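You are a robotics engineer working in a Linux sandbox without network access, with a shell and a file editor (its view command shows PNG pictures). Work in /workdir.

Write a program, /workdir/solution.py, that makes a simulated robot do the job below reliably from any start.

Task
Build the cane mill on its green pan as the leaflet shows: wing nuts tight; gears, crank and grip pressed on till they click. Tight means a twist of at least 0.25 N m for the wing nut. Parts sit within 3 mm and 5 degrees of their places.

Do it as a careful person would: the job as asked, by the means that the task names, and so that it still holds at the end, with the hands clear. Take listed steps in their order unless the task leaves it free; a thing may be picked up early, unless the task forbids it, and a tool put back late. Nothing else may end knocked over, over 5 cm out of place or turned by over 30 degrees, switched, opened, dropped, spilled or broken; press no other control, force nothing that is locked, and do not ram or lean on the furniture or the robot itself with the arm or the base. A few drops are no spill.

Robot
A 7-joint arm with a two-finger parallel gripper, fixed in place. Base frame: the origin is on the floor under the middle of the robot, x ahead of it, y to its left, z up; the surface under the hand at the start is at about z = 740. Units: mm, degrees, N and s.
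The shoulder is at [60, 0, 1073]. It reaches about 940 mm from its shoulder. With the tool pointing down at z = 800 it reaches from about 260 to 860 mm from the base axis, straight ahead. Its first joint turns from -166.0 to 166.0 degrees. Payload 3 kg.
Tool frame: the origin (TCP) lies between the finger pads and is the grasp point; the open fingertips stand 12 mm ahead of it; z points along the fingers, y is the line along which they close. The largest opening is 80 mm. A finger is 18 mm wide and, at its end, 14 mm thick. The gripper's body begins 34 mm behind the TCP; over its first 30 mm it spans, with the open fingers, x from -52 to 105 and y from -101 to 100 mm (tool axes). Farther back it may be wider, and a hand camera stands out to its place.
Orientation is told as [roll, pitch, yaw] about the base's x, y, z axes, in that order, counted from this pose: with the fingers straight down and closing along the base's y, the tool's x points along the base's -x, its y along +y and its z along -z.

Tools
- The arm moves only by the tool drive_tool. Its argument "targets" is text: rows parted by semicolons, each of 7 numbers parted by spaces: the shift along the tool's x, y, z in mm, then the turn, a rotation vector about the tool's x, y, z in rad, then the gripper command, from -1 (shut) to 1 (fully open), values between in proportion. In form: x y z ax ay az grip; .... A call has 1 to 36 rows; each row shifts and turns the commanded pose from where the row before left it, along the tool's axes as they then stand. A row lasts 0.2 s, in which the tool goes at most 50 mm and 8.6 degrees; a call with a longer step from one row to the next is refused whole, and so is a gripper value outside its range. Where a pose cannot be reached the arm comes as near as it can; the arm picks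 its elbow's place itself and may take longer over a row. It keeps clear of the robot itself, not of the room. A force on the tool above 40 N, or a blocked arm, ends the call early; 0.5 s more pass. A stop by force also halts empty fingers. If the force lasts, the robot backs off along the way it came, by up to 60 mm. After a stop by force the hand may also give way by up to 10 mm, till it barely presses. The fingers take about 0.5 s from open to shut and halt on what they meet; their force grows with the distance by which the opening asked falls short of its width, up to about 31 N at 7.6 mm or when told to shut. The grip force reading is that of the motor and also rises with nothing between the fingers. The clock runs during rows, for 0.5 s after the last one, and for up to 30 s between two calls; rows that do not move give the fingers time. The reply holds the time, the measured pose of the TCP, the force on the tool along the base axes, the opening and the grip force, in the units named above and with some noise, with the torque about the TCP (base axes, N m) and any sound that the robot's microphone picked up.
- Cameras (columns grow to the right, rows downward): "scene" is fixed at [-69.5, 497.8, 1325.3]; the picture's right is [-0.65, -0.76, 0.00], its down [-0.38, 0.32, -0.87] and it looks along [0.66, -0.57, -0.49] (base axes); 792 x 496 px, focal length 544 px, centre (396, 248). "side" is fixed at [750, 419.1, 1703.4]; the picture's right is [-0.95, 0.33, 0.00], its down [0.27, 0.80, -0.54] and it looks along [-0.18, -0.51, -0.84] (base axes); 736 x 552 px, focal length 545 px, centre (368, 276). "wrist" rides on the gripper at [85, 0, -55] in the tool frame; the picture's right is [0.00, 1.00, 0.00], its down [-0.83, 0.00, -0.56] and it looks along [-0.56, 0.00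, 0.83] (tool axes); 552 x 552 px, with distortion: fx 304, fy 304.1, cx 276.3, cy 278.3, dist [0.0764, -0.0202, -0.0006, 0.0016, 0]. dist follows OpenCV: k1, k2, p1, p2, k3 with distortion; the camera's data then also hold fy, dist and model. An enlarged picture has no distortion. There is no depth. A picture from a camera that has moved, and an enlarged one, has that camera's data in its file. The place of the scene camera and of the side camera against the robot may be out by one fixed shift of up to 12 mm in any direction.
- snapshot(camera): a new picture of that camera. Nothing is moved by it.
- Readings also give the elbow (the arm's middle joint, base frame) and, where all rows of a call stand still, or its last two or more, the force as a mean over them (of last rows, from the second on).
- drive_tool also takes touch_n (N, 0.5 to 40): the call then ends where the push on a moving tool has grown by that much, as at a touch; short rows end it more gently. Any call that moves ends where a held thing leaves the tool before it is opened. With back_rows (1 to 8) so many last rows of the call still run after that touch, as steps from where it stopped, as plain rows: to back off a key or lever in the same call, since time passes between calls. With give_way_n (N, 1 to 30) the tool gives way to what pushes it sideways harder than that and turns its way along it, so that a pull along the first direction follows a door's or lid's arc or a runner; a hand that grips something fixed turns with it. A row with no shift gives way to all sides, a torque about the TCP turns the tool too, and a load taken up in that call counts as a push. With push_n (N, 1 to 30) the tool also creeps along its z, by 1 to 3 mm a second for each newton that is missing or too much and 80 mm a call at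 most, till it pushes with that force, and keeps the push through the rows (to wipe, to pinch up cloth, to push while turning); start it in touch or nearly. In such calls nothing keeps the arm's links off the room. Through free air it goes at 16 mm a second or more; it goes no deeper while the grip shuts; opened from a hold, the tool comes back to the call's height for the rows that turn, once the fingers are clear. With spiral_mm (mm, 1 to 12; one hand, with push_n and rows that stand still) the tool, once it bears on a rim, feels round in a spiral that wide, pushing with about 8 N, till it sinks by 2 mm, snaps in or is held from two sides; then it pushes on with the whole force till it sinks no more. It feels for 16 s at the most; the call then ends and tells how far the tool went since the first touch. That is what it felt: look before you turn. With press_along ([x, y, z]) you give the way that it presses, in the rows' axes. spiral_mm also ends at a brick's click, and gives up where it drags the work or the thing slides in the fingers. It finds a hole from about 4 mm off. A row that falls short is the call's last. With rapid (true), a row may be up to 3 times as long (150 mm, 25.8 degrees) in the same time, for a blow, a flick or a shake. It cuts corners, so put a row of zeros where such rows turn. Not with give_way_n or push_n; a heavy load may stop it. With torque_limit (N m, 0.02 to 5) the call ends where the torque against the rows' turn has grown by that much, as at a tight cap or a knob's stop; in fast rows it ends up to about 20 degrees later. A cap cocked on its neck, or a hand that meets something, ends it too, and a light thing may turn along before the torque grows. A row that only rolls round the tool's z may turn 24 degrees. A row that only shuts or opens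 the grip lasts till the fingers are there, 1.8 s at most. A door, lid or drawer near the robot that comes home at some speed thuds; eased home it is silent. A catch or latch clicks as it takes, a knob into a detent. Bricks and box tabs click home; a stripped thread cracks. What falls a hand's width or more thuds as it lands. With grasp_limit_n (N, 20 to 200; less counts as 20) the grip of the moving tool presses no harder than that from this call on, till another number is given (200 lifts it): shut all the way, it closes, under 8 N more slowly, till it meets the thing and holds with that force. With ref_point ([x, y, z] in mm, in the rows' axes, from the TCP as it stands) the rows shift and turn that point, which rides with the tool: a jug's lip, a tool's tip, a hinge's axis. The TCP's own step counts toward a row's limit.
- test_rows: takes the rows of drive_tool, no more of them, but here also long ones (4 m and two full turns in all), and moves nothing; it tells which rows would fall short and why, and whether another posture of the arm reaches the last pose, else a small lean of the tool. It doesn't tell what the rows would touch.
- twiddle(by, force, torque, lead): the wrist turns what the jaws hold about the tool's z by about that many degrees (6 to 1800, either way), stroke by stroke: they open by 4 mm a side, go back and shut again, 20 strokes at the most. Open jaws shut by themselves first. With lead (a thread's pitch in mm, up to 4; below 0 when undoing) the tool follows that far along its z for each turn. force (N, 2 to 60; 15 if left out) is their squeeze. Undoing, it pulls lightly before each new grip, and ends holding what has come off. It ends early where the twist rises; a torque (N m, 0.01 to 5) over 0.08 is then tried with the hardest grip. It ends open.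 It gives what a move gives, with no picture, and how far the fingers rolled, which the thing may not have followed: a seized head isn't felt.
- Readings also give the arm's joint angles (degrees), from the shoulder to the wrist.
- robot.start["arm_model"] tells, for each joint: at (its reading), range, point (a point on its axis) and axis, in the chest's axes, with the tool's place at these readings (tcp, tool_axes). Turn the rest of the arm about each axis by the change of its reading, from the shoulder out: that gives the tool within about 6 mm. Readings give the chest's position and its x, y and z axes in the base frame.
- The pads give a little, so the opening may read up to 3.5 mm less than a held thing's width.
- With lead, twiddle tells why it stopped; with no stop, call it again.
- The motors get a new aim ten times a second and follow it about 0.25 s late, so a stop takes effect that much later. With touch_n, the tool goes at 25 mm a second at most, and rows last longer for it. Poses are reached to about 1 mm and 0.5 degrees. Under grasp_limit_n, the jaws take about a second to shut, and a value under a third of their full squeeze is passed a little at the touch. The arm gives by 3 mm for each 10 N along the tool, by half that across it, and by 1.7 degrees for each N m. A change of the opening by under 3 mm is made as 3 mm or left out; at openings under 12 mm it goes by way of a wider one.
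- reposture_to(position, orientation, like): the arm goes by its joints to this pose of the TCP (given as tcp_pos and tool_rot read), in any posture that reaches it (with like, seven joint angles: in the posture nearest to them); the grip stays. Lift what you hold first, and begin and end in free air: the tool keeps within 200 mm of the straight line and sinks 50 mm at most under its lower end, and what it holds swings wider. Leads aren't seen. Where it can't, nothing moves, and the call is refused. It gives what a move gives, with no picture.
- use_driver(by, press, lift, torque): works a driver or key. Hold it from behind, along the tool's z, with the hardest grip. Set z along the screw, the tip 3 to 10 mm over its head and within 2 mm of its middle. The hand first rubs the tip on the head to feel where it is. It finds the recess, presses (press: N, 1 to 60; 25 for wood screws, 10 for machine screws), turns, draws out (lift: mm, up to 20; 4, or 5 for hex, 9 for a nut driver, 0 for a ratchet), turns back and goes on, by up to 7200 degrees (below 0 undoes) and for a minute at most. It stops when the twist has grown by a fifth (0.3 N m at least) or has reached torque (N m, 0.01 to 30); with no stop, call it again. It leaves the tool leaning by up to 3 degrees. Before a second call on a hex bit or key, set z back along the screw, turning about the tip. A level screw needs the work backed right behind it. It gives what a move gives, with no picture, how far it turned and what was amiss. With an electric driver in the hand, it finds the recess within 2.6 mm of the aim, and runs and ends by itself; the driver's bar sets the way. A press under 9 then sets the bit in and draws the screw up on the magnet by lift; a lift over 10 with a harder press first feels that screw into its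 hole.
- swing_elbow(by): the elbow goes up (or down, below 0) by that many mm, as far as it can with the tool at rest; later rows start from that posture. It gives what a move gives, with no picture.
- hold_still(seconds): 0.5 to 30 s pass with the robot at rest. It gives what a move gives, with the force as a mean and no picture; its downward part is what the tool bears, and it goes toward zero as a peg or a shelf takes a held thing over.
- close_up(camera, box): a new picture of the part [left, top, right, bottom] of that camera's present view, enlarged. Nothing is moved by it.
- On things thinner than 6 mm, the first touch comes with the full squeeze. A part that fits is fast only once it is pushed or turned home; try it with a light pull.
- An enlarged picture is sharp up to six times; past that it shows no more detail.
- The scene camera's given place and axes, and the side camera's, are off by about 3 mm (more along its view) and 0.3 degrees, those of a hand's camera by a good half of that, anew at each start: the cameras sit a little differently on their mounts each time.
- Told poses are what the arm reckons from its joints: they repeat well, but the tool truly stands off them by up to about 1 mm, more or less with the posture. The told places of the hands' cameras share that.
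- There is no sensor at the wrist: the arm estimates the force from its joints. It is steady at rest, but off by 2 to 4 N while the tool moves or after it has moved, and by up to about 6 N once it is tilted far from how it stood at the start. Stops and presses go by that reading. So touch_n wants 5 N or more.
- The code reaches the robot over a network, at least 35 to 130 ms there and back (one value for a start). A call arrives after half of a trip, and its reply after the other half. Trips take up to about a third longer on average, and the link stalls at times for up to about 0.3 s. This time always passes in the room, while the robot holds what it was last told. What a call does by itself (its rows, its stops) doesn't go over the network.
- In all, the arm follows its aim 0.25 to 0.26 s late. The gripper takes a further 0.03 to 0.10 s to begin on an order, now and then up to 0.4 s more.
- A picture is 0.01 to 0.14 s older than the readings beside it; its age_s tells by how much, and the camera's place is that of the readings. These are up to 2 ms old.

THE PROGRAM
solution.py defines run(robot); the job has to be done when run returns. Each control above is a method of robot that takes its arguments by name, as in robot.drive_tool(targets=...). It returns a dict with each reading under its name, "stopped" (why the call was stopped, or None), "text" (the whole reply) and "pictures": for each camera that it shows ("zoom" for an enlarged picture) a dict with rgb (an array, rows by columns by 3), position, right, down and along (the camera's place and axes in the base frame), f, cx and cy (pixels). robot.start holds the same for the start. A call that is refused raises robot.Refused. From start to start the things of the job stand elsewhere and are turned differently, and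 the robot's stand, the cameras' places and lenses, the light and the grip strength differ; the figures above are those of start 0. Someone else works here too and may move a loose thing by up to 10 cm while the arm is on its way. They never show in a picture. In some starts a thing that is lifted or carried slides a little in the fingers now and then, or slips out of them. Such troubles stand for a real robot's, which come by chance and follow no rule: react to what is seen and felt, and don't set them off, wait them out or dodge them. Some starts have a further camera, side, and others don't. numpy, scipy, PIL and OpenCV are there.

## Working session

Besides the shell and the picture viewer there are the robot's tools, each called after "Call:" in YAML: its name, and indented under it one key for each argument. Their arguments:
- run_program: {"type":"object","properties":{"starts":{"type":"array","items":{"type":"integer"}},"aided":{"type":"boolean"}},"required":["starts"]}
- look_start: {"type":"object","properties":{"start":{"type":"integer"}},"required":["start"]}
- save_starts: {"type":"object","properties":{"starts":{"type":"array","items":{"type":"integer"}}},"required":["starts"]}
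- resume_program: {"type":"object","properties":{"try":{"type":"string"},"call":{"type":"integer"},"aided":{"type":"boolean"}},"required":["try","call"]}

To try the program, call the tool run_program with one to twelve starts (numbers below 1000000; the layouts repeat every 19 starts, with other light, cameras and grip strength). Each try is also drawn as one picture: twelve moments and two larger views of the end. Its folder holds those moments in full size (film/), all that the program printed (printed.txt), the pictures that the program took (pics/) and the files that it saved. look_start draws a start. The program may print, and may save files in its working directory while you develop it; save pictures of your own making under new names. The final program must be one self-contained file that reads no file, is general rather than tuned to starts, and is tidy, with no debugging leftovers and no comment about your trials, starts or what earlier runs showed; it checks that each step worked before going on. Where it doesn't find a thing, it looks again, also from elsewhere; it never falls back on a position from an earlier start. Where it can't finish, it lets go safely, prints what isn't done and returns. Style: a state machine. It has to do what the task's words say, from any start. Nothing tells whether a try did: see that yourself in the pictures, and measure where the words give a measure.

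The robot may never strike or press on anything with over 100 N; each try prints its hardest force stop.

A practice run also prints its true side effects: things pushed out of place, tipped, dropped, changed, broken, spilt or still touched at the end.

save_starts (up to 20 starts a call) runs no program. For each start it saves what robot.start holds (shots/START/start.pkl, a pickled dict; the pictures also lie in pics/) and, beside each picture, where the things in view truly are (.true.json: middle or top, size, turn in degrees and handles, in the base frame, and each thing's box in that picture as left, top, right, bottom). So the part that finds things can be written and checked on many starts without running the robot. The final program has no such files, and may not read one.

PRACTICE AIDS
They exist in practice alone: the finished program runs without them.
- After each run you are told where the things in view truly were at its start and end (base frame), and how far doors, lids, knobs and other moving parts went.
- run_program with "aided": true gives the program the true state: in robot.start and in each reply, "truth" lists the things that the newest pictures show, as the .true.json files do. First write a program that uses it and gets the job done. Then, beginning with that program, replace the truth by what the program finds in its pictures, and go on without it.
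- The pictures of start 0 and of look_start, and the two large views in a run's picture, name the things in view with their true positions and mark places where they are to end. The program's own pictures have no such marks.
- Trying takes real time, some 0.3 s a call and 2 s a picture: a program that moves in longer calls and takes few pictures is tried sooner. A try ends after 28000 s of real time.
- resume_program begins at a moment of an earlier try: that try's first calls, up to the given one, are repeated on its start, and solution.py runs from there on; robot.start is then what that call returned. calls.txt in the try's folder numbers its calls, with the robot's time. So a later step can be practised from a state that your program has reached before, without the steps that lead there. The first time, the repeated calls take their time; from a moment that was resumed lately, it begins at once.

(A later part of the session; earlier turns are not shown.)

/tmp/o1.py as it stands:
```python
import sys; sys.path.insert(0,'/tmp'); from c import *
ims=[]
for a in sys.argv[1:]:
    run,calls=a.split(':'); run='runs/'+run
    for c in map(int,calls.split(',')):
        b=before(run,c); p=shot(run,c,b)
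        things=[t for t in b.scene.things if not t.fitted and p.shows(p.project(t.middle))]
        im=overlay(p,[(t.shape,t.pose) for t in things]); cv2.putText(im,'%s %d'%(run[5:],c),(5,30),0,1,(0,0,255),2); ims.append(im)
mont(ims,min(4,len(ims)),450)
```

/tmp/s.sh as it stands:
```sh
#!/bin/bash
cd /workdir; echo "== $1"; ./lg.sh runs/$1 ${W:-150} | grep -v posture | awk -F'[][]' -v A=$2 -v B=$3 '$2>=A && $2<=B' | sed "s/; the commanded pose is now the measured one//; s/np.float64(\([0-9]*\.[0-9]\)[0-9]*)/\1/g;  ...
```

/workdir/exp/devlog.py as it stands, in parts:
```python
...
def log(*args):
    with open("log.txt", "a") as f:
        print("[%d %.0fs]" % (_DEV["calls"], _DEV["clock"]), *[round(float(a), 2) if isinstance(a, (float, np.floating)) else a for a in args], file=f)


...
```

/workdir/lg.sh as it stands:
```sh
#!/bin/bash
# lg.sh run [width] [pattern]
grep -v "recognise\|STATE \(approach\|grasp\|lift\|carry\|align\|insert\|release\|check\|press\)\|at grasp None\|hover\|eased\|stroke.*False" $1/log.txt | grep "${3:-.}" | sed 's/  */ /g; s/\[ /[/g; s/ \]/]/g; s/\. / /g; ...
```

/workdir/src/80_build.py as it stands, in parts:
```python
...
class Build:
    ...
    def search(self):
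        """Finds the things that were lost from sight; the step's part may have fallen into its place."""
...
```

View /workdir/tmp/a.png

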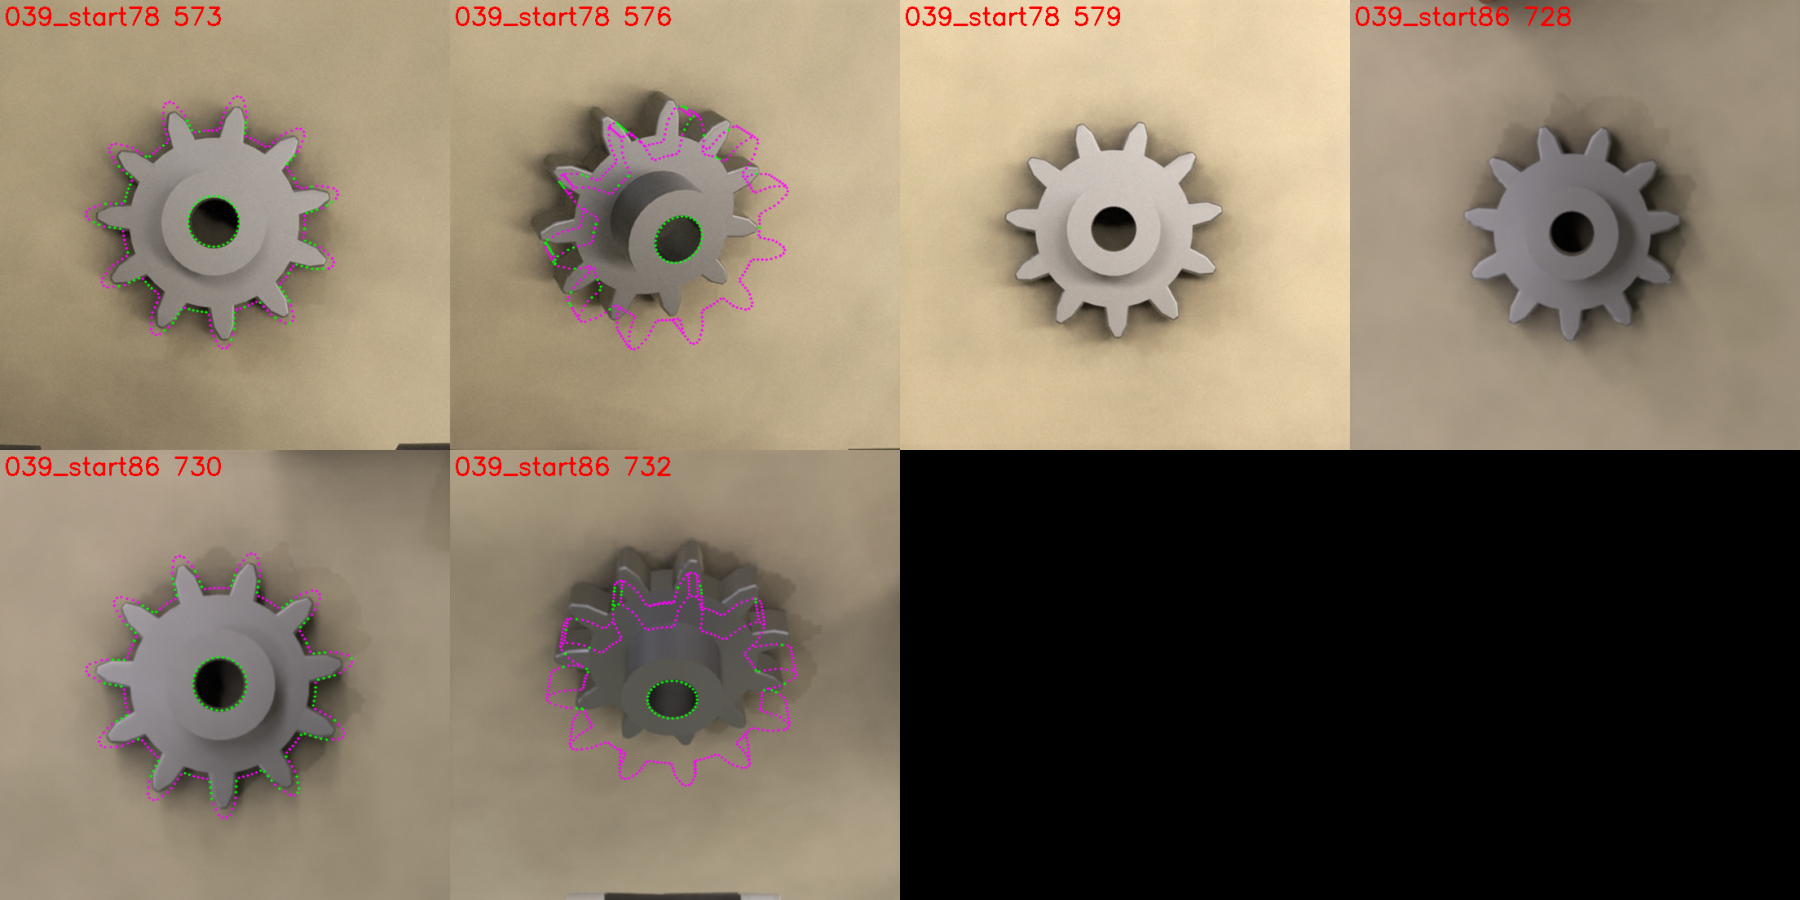

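```bash
cd /workdir; cat src/35_finding.py
```

```text
# ---------------------------------------------------------------- telling things by their colour

def chroma(rgb):
    """Logarithms of red over green, blue over green, and green."""
    r, g, b = np.log(cv2.GaussianBlur(rgb.astype(np.float32), (0, 0), 1.0) + 4).transpose(2, 0, 1)
    return r - g, b - g, g


def commonest_tint(picture):
    """The muted colour that fills most of the picture beside the hand."""
    free = picture.silhouette(hand_shape(round(picture.opening)), picture.tool) == 0
    a, b, _ = chroma(picture.rgb)
    counts, reds, blues = np.histogram2d(a[free], b[free], 60, ((-0.25, 0.35), (-0.48, 0.12)))
    i, j = np.unravel_index(cv2.GaussianBlur(counts, (0, 0), 2).argmax(), counts.shape)
    return table_tint(picture, (reds[i], blues[j]))


def table_tint(picture, tint):
    """The colour of the table in this picture, sought near the given one."""
    a, b, _ = chroma(picture.rgb[::3, ::3])
    near = (np.abs(a - tint[0]) < 0.042) & (np.abs(b - tint[1]) < 0.06)
    return (np.median(a[near]), np.median(b[near])) if near.mean() > 0.1 else tint


def colours(picture, tint):
    """The material that each pixel shows. Steel mirrors the table, so fine detail counts as steel too."""
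    tint = table_tint(picture, tint)
    a, b, light = chroma(picture.rgb)
    a, b = a - tint[0], b - tint[1]
    detail = np.abs(light - cv2.GaussianBlur(light, (0, 0), 2.5 * math.sqrt(picture.f / 320)))
    dark = light < np.percentile(light[::4, ::4], 80) - 1.1
    return np.select([a < -0.13, (a > 0.12) & (a > 0.03 - 0.7 * b), (a > 0.08) & (a > -0.42 * b) & (b < -0.13),
                      b < -0.33, (b > 0.07) | (detail > 0.06) | dark],
                     [GREEN, RED, PALE, BRASS, GREY], TABLE).astype(np.uint8)


def grown(mask, pixels):
    size = 2 * int(round(pixels)) + 1
    return cv2.dilate(mask.astype(np.uint8), cv2.getStructuringElement(cv2.MORPH_ELLIPSE, (size, size))) > 0


class Sighting:
    """A picture sorted into materials, without what known things cover."""

    def __init__(self, picture, tint, known):
        self.picture = picture
        self.labels = colours(picture, tint)
        self.covered = np.zeros(self.labels.shape, bool)
        for shape, T in known:
            self.cover(shape, T)

    def cover(self, shape, T):
        distance = np.linalg.norm(carry(T, shape.middle) - self.picture.eye)
        margin = min(3.5 * self.picture.f / distance, self.picture.f / 80)
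        self.covered |= grown(self.picture.silhouette(shape, T), margin)

    def table_outline(self):
        """Corners, in the picture, of the largest stretch of bare table."""
        bare = cv2.morphologyEx((self.labels == TABLE).astype(np.uint8), cv2.MORPH_OPEN, np.ones((9, 9), np.uint8))
        outlines = cv2.findContours(bare, cv2.RETR_EXTERNAL, cv2.CHAIN_APPROX_SIMPLE)[0]
        wide = [o for o in outlines if cv2.contourArea(o) > 0.15 * max(map(cv2.contourArea, outlines))]
        return cv2.convexHull(np.vstack(wide)) if wide else None

    def patches(self, colour, within):
        """Pixels of each patch of this colour that no known thing explains, the largest first."""
        mask = (self.labels == colour) & ~self.covered & within
        if colour == GREY:
            mask &= ~grown(np.isin(self.labels, (RED, PALE, GREEN, BRASS)), 2)
            mask &= grown(~grown(~grown(mask, 1), 4), 8)
        count, parts = cv2.connectedComponents(grown(mask, self.picture.f / 130).astype(np.uint8))
        found = []
        for index in range(1, count):
            pixels = np.argwhere((parts == index) & mask)[:, ::-1]
            distance = np.linalg.norm(self.picture.ground(pixels.mean(0), TABLE_Z) - self.picture.eye)
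            if len(pixels) * (distance / self.picture.f) ** 2 > (70 if colour == GREY else 200):
                found.append(pixels)
        return sorted(found, key=len, reverse=True)

    def share(self, solid, T):
        """How much of the solid lies in the picture and is not covered."""
        pixels = self.picture.project(carry(T, solid.skin(6)))
        columns, rows = pixels[self.picture.shows(pixels)].astype(int).T
        return np.sum(~self.covered[rows, columns]) / len(pixels)

    def _votes(self, colour):
        """What each pixel says for a thing of this colour being over it, and against one ending beside it."""
        same = (self.labels == colour) & ~self.covered
        bare = (self.labels == TABLE) & ~self.covered
        return np.where(same, 1, np.where(bare, 0 if colour == GREY else -1, 0.2)).astype(np.float32), same

    def match(self, kind, T):
        """How well the colours agree with the thing at T (1 at best)."""
        inside = self.picture.silhouette(kind.shape, T, kind.colour) > 0
        seen = inside & ~self.covered
        if seen.sum() < max(20, 0.3 * inside.sum()):
            return 0.0
        votes, same = self._votes(kind.colour)
        whole, width = self.picture.silhouette(kind.shape, T), math.sqrt(inside.sum()) / 12
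        halo = grown(whole, 2 * width + 2) & ~grown(whole, width)
        return float(votes[seen].mean() - 0.6 * same[halo].sum() / (halo.sum() + 1))

    def guesses(self, kind, patch, floor):
        """Poses of the kind, lying at the height floor, that lay its colour over the patch."""
        picture, shape = self.picture, kind.shape
        distance = np.linalg.norm(picture.ground(patch.mean(0), floor) - picture.eye)
        shrink = min(1.0, distance / picture.f / max(shape.radius / 25, 1.5))
        pad = int(2.2 * shape.radius * picture.f / distance * shrink) + 4
        votes, same = (cv2.copyMakeBorder(cv2.resize(m.astype(np.float32), None, fx=shrink, fy=shrink,
                                                     interpolation=cv2.INTER_AREA), *[pad] * 4, cv2.BORDER_CONSTANT)
                       for m in self._votes(kind.colour))
        solids = [s for s in shape.solids if s.colour == kind.colour]
        spots = np.round((patch + 0.5) * shrink - 0.5).astype(int) + pad
        low, high = spots.min(0) - pad // 5, spots.max(0) + pad // 5
        window = np.s_[max(low[1] - pad, 0):high[1] + pad + 1, max(low[0] - pad, 0):high[0] + pad + 1]
        corner = np.maximum(low - pad, 0)
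        found = []
        for rest in kind.rests:
            anchor = carry(rest, solids[0].corners.mean(0))
            foot = picture.ground(patch.mean(0), floor + anchor[2])
            scored = []
            for yaw in kind.yaws(rest):
                T = pose(at=foot) @ turn(Z, yaw) @ pose(at=-anchor) @ rest
                inside = np.zeros((2 * pad + 1, 2 * pad + 1), np.uint8)
                for solid in solids:
                    pixels = (picture.project(carry(T, solid.corners)) - patch.mean(0)) * shrink + pad
                    cv2.fillConvexPoly(inside, cv2.convexHull((pixels * 8).astype(np.int32)), 1, shift=3)
                halo = grown(inside, 3) & ~grown(inside, 1)
                score = (cv2.matchTemplate(votes[window], inside / np.float32(inside.sum() + 1), cv2.TM_CCORR)
                         - 0.6 * cv2.matchTemplate(same[window], halo / np.float32(halo.sum() + 1), cv2.TM_CCORR))
                _, best, _, where = cv2.minMaxLoc(score)
                moved = picture.ground((corner + where + 0.5) / shrink - 0.5, foot[2]) - foot
                scored.append((best, pose(at=moved) @ T))
            found += [s for i, s in enumerate(scored)
                      if s[0] >= max(scored[i - 1][0], scored[(i + 1) % len(scored)][0]) or kind.colour == GREY]
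        found.sort(key=lambda s: -s[0])
        return [T for score, T in found[:8] if score > max(0.2, found[0][0] - 0.25)]


class Stray(Sighting):
    """A picture with the patches of one colour that known things cannot show, even where they lie over such things."""

    def __init__(self, picture, tint, known, floor, colour):
        super().__init__(picture, tint, ())
        self.depth, material = picture.render(known, floor)
        margin = 3 * picture.f / np.median(self.depth)
        self.covered = grown(np.isin(material, (colour, GREY, OTHER)), margin)
        self.labels[(self.labels == TABLE) & ~grown(material == TABLE, margin)] = GREY
        self.found = self.patches(colour, True)
        self.patch = None

    def spot(self, patch):
        """About where a small thing is that shows as the patch."""
        depth = np.percentile(self.depth[patch[:, 1], patch[:, 0]], 30)
        return self.picture.eye + self.picture.rays(patch.mean(0)) * (depth - 15)

    def pick(self, spot):
        """Settles on the largest patch near the spot; tells whether there is one."""
        pixel, scale = self.picture.project(spot), self.picture.f / np.linalg.norm(spot - self.picture.eye)
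        near = [patch for patch in self.found if np.linalg.norm(patch - pixel, axis=1).min() < 30 * scale]
        self.patch = near[0] if near else None
        return bool(near)

    def support(self, points):
        """How much each point has for it: 1 over the patch, a half where it cannot be seen."""
        inside = np.zeros(self.depth.shape, np.float32)
        inside[self.patch[:, 1], self.patch[:, 0]] = 1
        blur = 2 * self.picture.f / np.median(self.depth)
        inside = cv2.GaussianBlur(np.maximum(inside, 0.5 * self.covered), (0, 0), blur)
        columns, rows = np.moveaxis(np.clip(self.picture.project(points), 0, self.picture.size - 1).astype(int), -1, 0)
        hidden = (points - self.picture.eye) @ self.picture.camera[:3, 2] > self.depth[rows, columns] + 8
        return np.where(hidden, 0.4, inside[rows, columns])


def meeting_point(strays):
    """The point nearest to the rays through the middles of the picked patches."""
    across = [np.eye(3) - np.outer(*[unit(s.picture.rays(s.patch.mean(0)))] * 2) for s in strays]
    return np.linalg.lstsq(sum(across), sum(A @ s.picture.eye for A, s in zip(across, strays)), rcond=None)[0]


def likely_poses(kind, strays, count):
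    """The poses, of any lean and height, that lay most of the kind's colour over the picked patches."""
    skin = np.vstack([solid.skin(4) for solid in kind.shape.solids if solid.colour == kind.colour])
    middle = skin.mean(0)
    points = (skin[::len(skin) // 50 + 1] - middle) @ kind.attitudes.transpose(0, 2, 1)
    places = meeting_point(strays) + np.vstack([0 * X, np.eye(3), -np.eye(3)]) * kind.shape.radius / 6
    scores = np.array([sum(stray.support(points + place).mean(1) for stray in strays) for place in places])
    return [pose(kind.attitudes[i], places[scores[:, i].argmax()]) @ pose(at=-middle)
            for i in np.argsort(-scores.max(0))[:count]]
```

```bash
cd /workdir; cat src/30_vision.py
```

```text
# ---------------------------------------------------------------- pictures

class Picture:
    """An undistorted picture with its camera's pose as told by the robot, and as corrected."""

    def __init__(self, data, tool=None, opening=None, correction=None):
        axes = Rotation.from_matrix(np.column_stack([data["right"], data["down"], data["along"]]))
        self.told = pose(axes.as_matrix(), data["position"])
        self.camera = self.told if correction is None else self.told @ correction
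        self.f, self.centre = data["f"], np.array([data["cx"], data["cy"]]) - 0.5
        self.tool, self.opening = tool, opening
        self.rgb = np.ascontiguousarray(data["rgb"])
        self.size = np.array(self.rgb.shape[1::-1])
        self._tones = None

    @property
    def eye(self):
        return self.camera[:3, 3]

    @property
    def tones(self):
        """Brightness and two colour differences of each pixel."""
        if self._tones is None:
            r, g, b = cv2.GaussianBlur(self.rgb.astype(np.float32), (0, 0), 0.9).transpose(2, 0, 1)
            self._tones = np.dstack([(r + 2 * g + b) / 4, r - g, b - g])
        return self._tones

    def project(self, points):
        local = (np.asarray(points) - self.eye) @ self.camera[:3, :3]
        return self.centre + self.f * local[..., :2] / np.maximum(local[..., 2:], 5.0)

    def shows(self, pixels, margin=0):
        return np.all((pixels >= margin) & (pixels <= self.size - 1 - margin), -1)

    def rays(self, pixels):
        return (np.asarray(pixels, float) - self.centre) / self.f @ self.camera[:3, :2].T + self.camera[:3, 2]

    def ground(self, pixels, z):
        """Where the rays through these pixels meet the level z."""
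        rays = self.rays(pixels)
        return self.eye + rays * ((z - self.eye[2]) / np.minimum(rays[..., 2:], -1e-3))

    def mask(self, solids, T):
        mask = np.zeros(self.rgb.shape[:2], np.uint8)
        for solid in solids:
            pixels = np.clip(self.project(carry(T, solid.corners)), -4000, 4000)
            cv2.fillConvexPoly(mask, cv2.convexHull((pixels * 8).astype(np.int32)), 1, shift=3)
        return mask

    def silhouette(self, shape, T, colour=None):
        return self.mask([solid for solid in shape.solids if colour in (None, solid.colour)], T)

    def render(self, known, floor):
        """The depth and the material that each pixel should show, going by the table and the known shapes."""
        rays = self.rays(np.indices(self.size).T)
        depth = (floor - self.eye[2]) / np.minimum(rays[..., 2], -1e-3)
        material = np.full(depth.shape, TABLE, np.uint8)
        for shape, T in known:
            for solid in shape.solids:
                inside = self.mask([solid], T) > 0
                slopes = rays[inside] @ T[:3, :3] @ solid.normals.T
                heights = solid.normals @ carry(inverse(T), self.eye) - solid.offsets
                entry = np.full(depth.shape, np.inf)
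                entry[inside] = np.where(slopes < -0.02, heights / np.maximum(-slopes, 0.02), 0).max(1)
                material[entry < depth] = OTHER if shape is LEAFLET.shape else solid.colour
                depth = np.minimum(depth, entry)
        return depth, material


# ---------------------------------------------------------------- fitting shapes to edges

EDGE_WEIGHTS = np.array([1.0, 1.5, 1.5], np.float32)
EDGE_FLOOR = 0.009


class Trace:
    """The visible edge points of a shape in one picture, and the picture's edges beside them."""

    def __init__(self, picture, shape, T, reach, hiders=(), most=400):
        self.picture = picture
        eye = carry(inverse(T), picture.eye)
        index = shape.contour(eye)
        pixels = picture.project(carry(T, shape.points[index]))
        index = index[picture.shows(pixels, 4)]
        if len(index) > 2 * most:
            index = index[np.linspace(0, len(index) - 1, 2 * most).astype(int)]
        index = index[~shape.hides(shape.points[index], eye)]
        for other, place in hiders:
            back = inverse(place)
            index = index[~other.hides(carry(back @ T, shape.points[index]), carry(back, picture.eye))]
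        world = carry(T, shape.points[index])
        pixels = picture.project(world)
        along = picture.project(world + shape.tangents[index] @ T[:3, :3].T) - pixels
        scale = picture.f / np.maximum((world - picture.eye) @ picture.camera[:3, 2], 5.0)
        keep = np.linalg.norm(along, axis=1) > 0.15 * scale
        self.index, self.pixels, self.scale = index[keep], pixels[keep], scale[keep]
        self.points = shape.points[self.index]
        along = unit(along[keep])
        self.across = along[:, ::-1] * (1, -1)
        self.found, self.strength = np.zeros((2, len(self.index), 3))
        if len(self.index):
            self._search(along, reach)

    def _search(self, along, reach):
        """Finds the three clearest edges across each point, as offsets in pixels."""
        half = int(np.clip(reach * np.median(self.scale), 3, 60)) + 2
        steps = np.arange(-half, half + 1)
        profile = 0
        for side in (-1.5, 0, 1.5):
            grid = (self.pixels + side * along)[:, None] + steps[:, None] * self.across[:, None]
            profile = profile + cv2.remap(self.picture.tones, grid.astype(np.float32), None,
                                          cv2.INTER_LINEAR, borderMode=cv2.BORDER_REPLICATE)
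        slope = np.linalg.norm((profile[:, 2:] - profile[:, :-2]) * EDGE_WEIGHTS, axis=2) / 6
        before, here, after = slope[:, :-2], slope[:, 1:-1], slope[:, 2:]
        contrast = here / (profile[:, 2:-2, 0] / 3 + 30)
        grain = 1.5 * np.percentile(slope, 25, axis=1, keepdims=True)
        peaks = np.where((here > before) & (here >= after) & (here > grain) & (contrast > EDGE_FLOOR), contrast, 0)
        offsets = steps[2:-2] + (before - after) / np.minimum(2 * (before - 2 * here + after), -1e-9)
        best = np.argsort(-peaks, 1)[:, :3]
        self.found = np.take_along_axis(offsets, best, 1)
        self.strength = np.minimum(np.take_along_axis(peaks, best, 1) / (4 * EDGE_FLOOR), 1)

    def offsets(self, pixels):
        return np.sum((pixels - self.pixels) * self.across, -1)

    def misfit(self, T, width):
        """Distance (mm) of each point from the edge that suits it best, and that edge's weight."""
        error = (self.offsets(self.picture.project(carry(T, self.points)))[:, None] - self.found)
        error = error / self.scale[:, None]
        width = np.maximum(width, 0.6 / self.scale)[:, None]
        weight = self.strength / (1 + (error / width) ** 2) ** 2
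        rows, best = np.arange(len(error)), weight.argmax(1)
        return error[rows, best], weight[rows, best]

    def gradient(self, T):
        """How each misfit changes with a shift of its point, in the base frame."""
        rays = carry(T, self.points) - self.picture.eye
        axes = self.picture.camera[:3, :3]
        across = self.across @ axes[:, :2].T
        return across - np.outer(np.sum(across * rays, 1) / (rays @ axes[:, 2]), axes[:, 2])


ON_TABLE = (1e3, 1e3, 0.5, 0.3, 0.3, 1e3)
FREE = (1e3, 1e3, 1e3, 1e3, 1e3, 1e3)


def fit(shape, T, pictures, slack=ON_TABLE, reaches=(6, 3, 1.5), hiders=lambda picture: (), axes=np.eye(3), pivot=None):
    """Pose of a shape that lays its edges on those of the pictures, and how well it does (0 to 1).

    slack tells how far (mm, degrees) the pose is expected to lie from T, along and about the axes,
    at the pivot or else at the shape's middle.
    """
    start, traces = T, []
    anchor = shape.middle if pivot is None else carry(inverse(T), pivot)
    spread = np.minimum(slack, (60, 60, 60, 60, 60, 60)) * np.repeat([1, math.pi / 180], 3)
    prior = np.kron(np.eye(2), axes.T) / spread[:, None]
    for reach in reaches:
        traces = [Trace(p, shape, T, reach, hiders(p)) for p in pictures]
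        traces = [t for t in traces if len(t.index)]
        if not traces:
            return T, 0.0
        for width in reach * np.array([0.7, 0.5, 0.35, 0.25, 0.2]):
            middle = carry(T, anchor)
            drift = np.r_[middle - carry(start, anchor), unscrew(T @ inverse(start))[3:]]
            H, g = prior.T @ prior, prior.T @ prior @ drift
            for trace in traces:
                error, weight = trace.misfit(T, width)
                push = trace.gradient(T)
                J = np.hstack([push, np.cross(carry(T, trace.points) - middle, push)])
                weight = weight * min(1.0, 100 / len(weight)) / (0.5 + width) ** 2
                H, g = H + J.T @ (J * weight[:, None]), g + J.T @ (error * weight)
            T = about(middle, screw(-np.linalg.solve(H, g))) @ T
    return T, agreement(traces, T)


def nudged(T, distance, directions=(0, 180, 90, 270)):
    """The pose shifted over the table, in directions that count from the thing's length."""
    along = heading(T[:, 2] if abs(T[2, 2]) < 0.7 else T[:, 0])
    return [pose(at=carry(turn(Z, along + a), distance * X)) @ T for a in directions]


def agreement(traces, T):
    weights = np.concatenate([t.misfit(T, 0.8)[1] for t in traces])
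    return float(weights.sum() / (len(weights) + 10))
```

```bash
cd /workdir; W=150 /tmp/s.sh 039_start82 668 700; grep -h "recognise\|puzzled" runs/039_start82/log.txt | tail -12; python3 /tmp/o1.py 039_start82:687,689,704,706,708,711,829,847
```

```text
== 039_start82
[668] width 29.4 30 37.8 [0.9 1.1 -0.3]
[670] held 0.93 [0.4 0.1 0.2] [0.2 0 0.4]
[672] carried False True tilt [7.3] 0.0 stopped in row 5: the held thing left the tool
[672] recover crank
[672] LOST stopped in row 5: the held thing left the tool 0.0 [482.1 -58.3 991.4]
[674] search crank
[677] doubt 3 [472.6 43.1 755.4]
[680] missing []
[680] begin_step crank
[680] review crank
[682] confirm strainer 0.93 0 [0.2 0.5 0.2] 0.06
[682] holes 0.42 1.0
[682] begin_step crank
[682] locate_seat crank
[684] confirm drive roller 0.83 0 [0.4 0.1 -0.1] 0.46
[684] shaft [-0.1 0.3]
[684] choose crank
[687] confirm crank 0.42 0 [-1.1 -0.5 0] 0.35
[689] confirm crank 0.21 0 [-0.3 -0.8 0] 1.23
[689] search crank
[693] doubt 3 [473.5 41 755.4]
[696] missing []
[696] choose crank
[698] confirm crank 0.51 0 [-3.2 1.4 0] 0.17
[48 82s]   recognise wing nut 1.3 0.85 [598. 576. 751.] 1.0
[652 965s]   recognise crank 1.11 0.68 [ 511. -106.  761.] 1.0
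[677 1002s]   recognise crank 0.94 0.5 [488.  35. 761.] 0.78
[680 1007s]   recognise crank 0.88 0.44 [482.  34. 761.] 0.85
[693 1024s]   recognise crank 0.96 0.5 [504.  19. 761.] 0.85
[696 1029s]   recognise crank 0.98 0.51 [504.  19. 761.] 0.84
[737 1099s]   recognise crank 0.94 0.48 [507.  16. 761.] 0.83
[740 1104s]   recognise crank 0.95 0.48 [507.  16. 761.] 0.81
[751 1119s]   recognise crank 0.96 0.51 [507.  17. 761.] 0.81
[754 1124s]   recognise crank 0.94 0.48 [506.  19. 761.] 0.83
[765 1139s]   recognise crank 0.97 0.52 [507.  18. 761.] 0.81
[768 1144s]   recognise crank 0.94 0.46 [505.  17. 761.] 0.84Traceback (most recent call last):
  File "/tmp/o1.py", line 6, in <module>
    b=before(run,c); p=shot(run,c,b)
                       ~~~~^^^^^^^^^
  File "/workdir/dev.py", line 77, in shot
    p=pic(run,call,b.arm.correction); p.tool,p.opening=reply_tool(run,call)
  File "/workdir/dev.py", line 58, in pic
    return load(files[calls.index(call)],corr)
                      ~~~~~~~~~~~^^^^^^
ValueError: 706 is not in list
```

View /workdir/tmp/a.png

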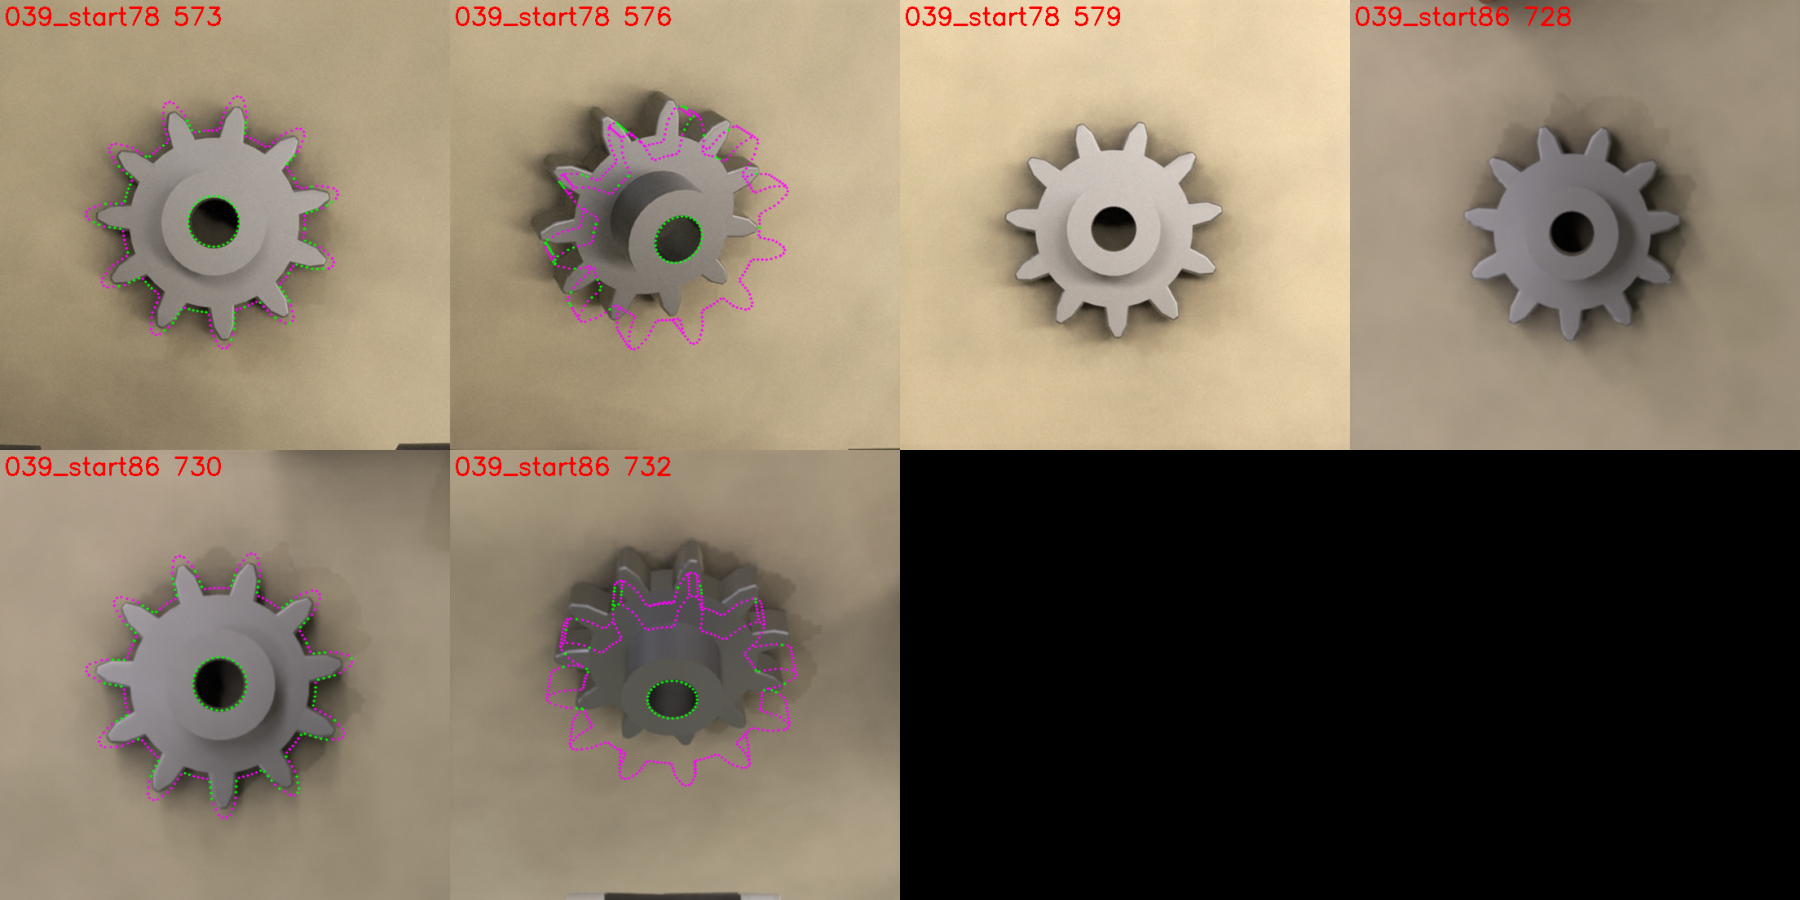

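```bash
cd /workdir; grep "^== .* close_up" runs/039_start82/replies.txt | awk '$2>684 && $2<712 || $2>820 && $2<850 {printf "%s ", $2}'; python3 /tmp/o1.py 039_start82:687,689,698,708,711,829,834,847
```

```text
687 689 692 693 695 696 698 699 701 704 708 711 823 829 834 839 847 849 
```

View /workdir/tmp/a.png

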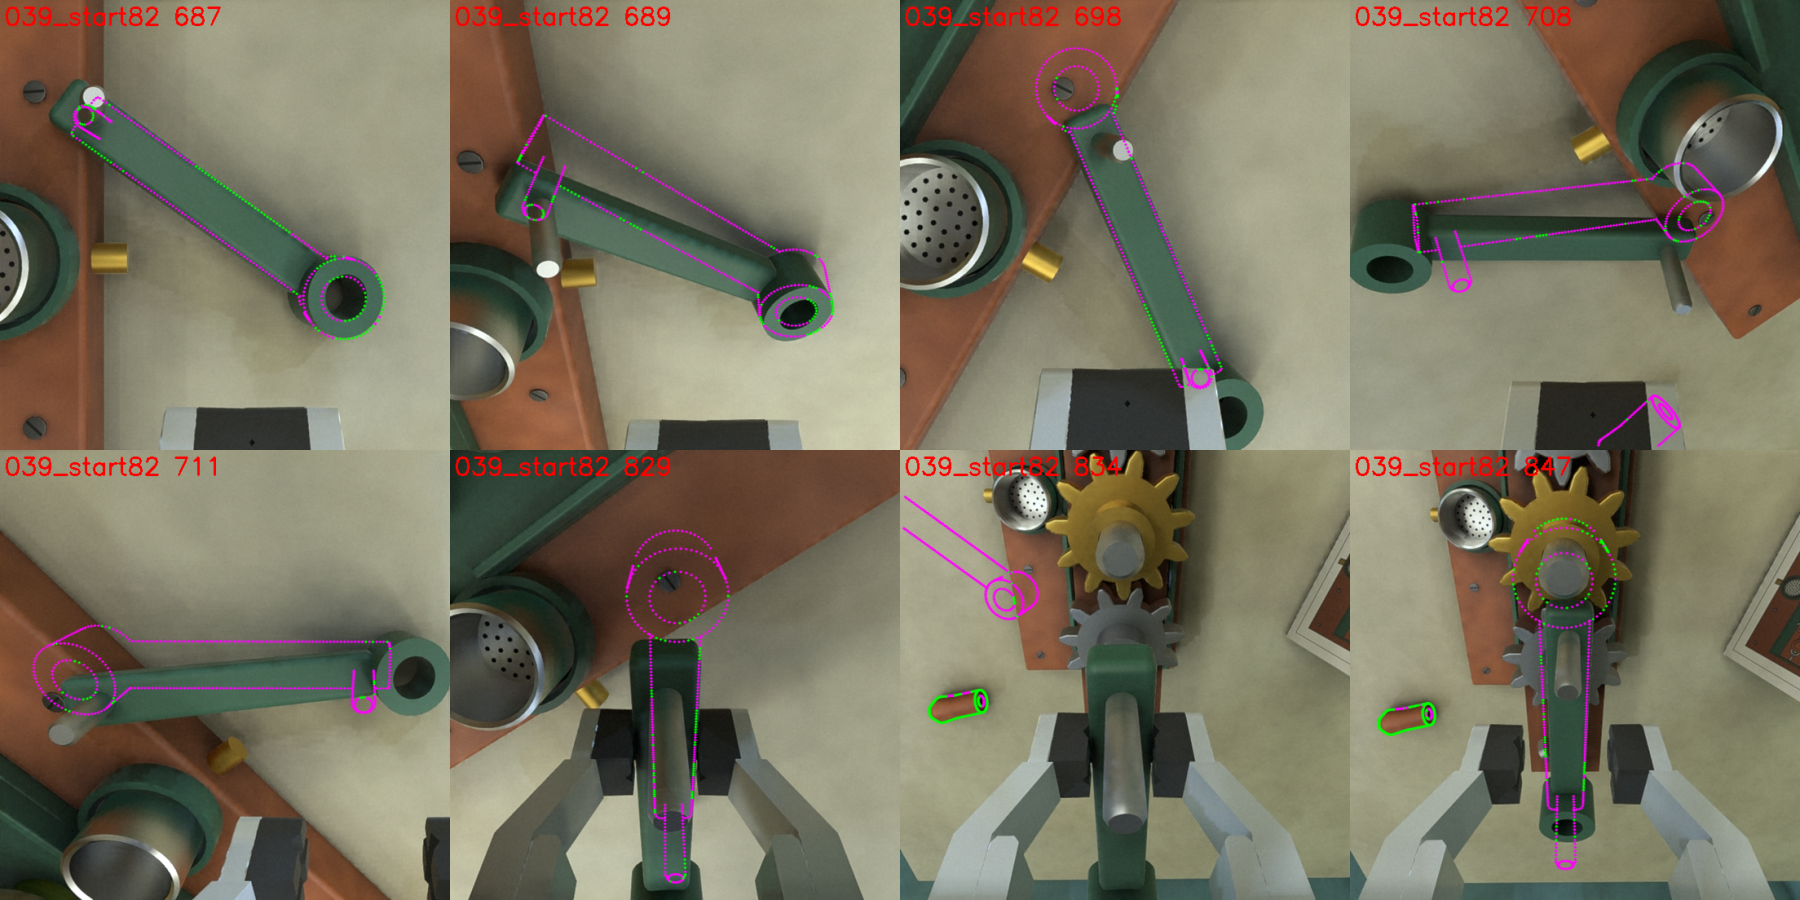

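```bash
cd /workdir; python3 - <<'P'
import glob,re,collections,numpy as np
H=collections.defaultdict(list); C=collections.defaultdict(list); low=[]
for f in sorted(glob.glob('runs/03*/log.txt')):
    st=kind=None
    for l in open(f):
        m=re.search(r'STATE (\w+) (.*)',l)
        if m: st,kind=m[1],m[2].strip()
        m=re.search(r'\[(\d+) .*   held ([\d.]+)',l)
        if m and st=='lift':
            H[kind].append(float(m[2]))
            if float(m[2])<0.68: low.append((f[5:16],m[1],kind,m[2]))
        m=re.search(r'  confirm ([a-z ]+) ([\d.]+)',l)
        if m and st=='choose': C[m[1]].append(float(m[2]))
for k in H: print(k,len(H[k]),np.percentile(H[k],[0,2,5,20,50]).round(2),'confirm',np.percentile(C[k],[5,10,20,50]).round(2))
print(low)
P
grep -h scrutinised runs/03[0-8]*/log.txt | awk '{$1="";$2="";$3=""; print}' | sed 's/(np.*//; s/(.*//' | tr '\n' ';' | cut -c1-1500
```

```text
strainer 57 [0.77 0.78 0.79 0.81 0.87] confirm [0.59 0.62 0.67 0.89]
drive roller 59 [0.8  0.8  0.82 0.83 0.85] confirm [0.81 0.81 0.82 0.84]
side roller 138 [0.78 0.81 0.83 0.85 0.88] confirm [0.82 0.83 0.85 0.87]
sleeve 122 [0.74 0.88 0.9  0.92 0.94] confirm [0.46 0.58 0.87 0.89]
bridge 57 [0.62 0.74 0.82 0.83 0.84] confirm [0.06 0.18 0.82 0.83]
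wing nut 110 [0.75 0.77 0.77 0.8  0.83] confirm [0.   0.22 0.78 0.85]
brass gear 58 [0.86 0.86 0.87 0.88 0.89] confirm [0.13 0.81 0.82 0.83]
steel gear 123 [0.77 0.78 0.82 0.86 0.87] confirm [0.18 0.23 0.33 0.62]
crank 99 [0.52 0.74 0.78 0.87 0.91] confirm [0.27 0.42 0.51 0.83]
grip 76 [0.8  0.83 0.85 0.88 0.9 ] confirm [0.6  0.84 0.9  0.91]
[('032_start54', '257', 'bridge', '0.62'), ('039_start82', '829', 'crank', '0.52')]
   steel gear 0.78 0.79 ;   wing nut 0.78 0.78 ;   crank 0.66 0.66 ;   brass gear 0.79 0.79 ;   sleeve 0.35 0.52 ;   sleeve 0.41 0.48 ;   sleeve 0.48 0.53 ;   sleeve 0.45 0.54 ;   sleeve 0.46 0.53 ;   sleeve 0.46 0.52 ;   sleeve 0.43 0.47 ;   sleeve 0.31 0.49 ;   sleeve 0.46 0.57 ;   sleeve 0.44 0.46 ;   crank 0.86 0.86 ;   sleeve 0.52 0.52 ;   wing nut 0.85 0.85 ;   bridge 0.53 0.53 ;   steel gear 0.78 0.78 ;   bridge 0.49 0.49 ;   wing nut 0.81 0.81 ;   wing nut 0.84 0.85 ;   wing nut 0.39 0.43 ;   wing nut 0.42 0.53 ;   strainer 0.33 0.45 ;   strainer 0.39 0.55 ;   strainer 0.45 0.54 ;   strainer 0.5 0.58 ;   strainer 0.51 0.57 ;   wing nut 0.37 0.43 ;   wing nut 0.32 0.43 ;   wing nut 0.21 0.37 ;   wing nut 0.19 0.23 ;   steel gear 0.44 0.45 ;   grip 0.34 0.48 ;   grip 0.39 0.42 ;   grip 0.42 0.5 ;   grip 0.39 0.44 ;   steel gear 0.46 0.48 ;   grip 0.38 0.53 ;   steel gear 0.42 0.46 ;   grip 0.39 0.52 ;   steel gear 0.45 0.47 ;   steel gear 0.44 0.5 ;   steel gear 0.49 0.53 ;   steel gear 0.51 0.6 ;   crank 0.22 0.35 ;   steel gear 0.5 0.5 ;   crank 0.18 0.25 ;   steel gear 0.43 0.51 ;   steel gear 0.42 0.49 ;   steel gear 0.47 0.49 ;   crank 0.33 0.43 ;   strainer 0.47 0.53 ;   strainer 0.46 0.53 ;   strainer 0.53 0.52 ;   strainer 0.51 0.6 ;   strainer 0.56 0.6 ;   strainer 0.56 0.6 ;   strainer 0.58 0.6 ;   strainer 0.59 0.58 ;   strainer 0.59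 0.59 ;   strainer 0.57 0.58 ;   strainer 0.55 0.58 ;   steel gear 0.84 0.84 ;   strainer 0.84 0.84 ;   crank 0.74 0.74 ;   driv
```

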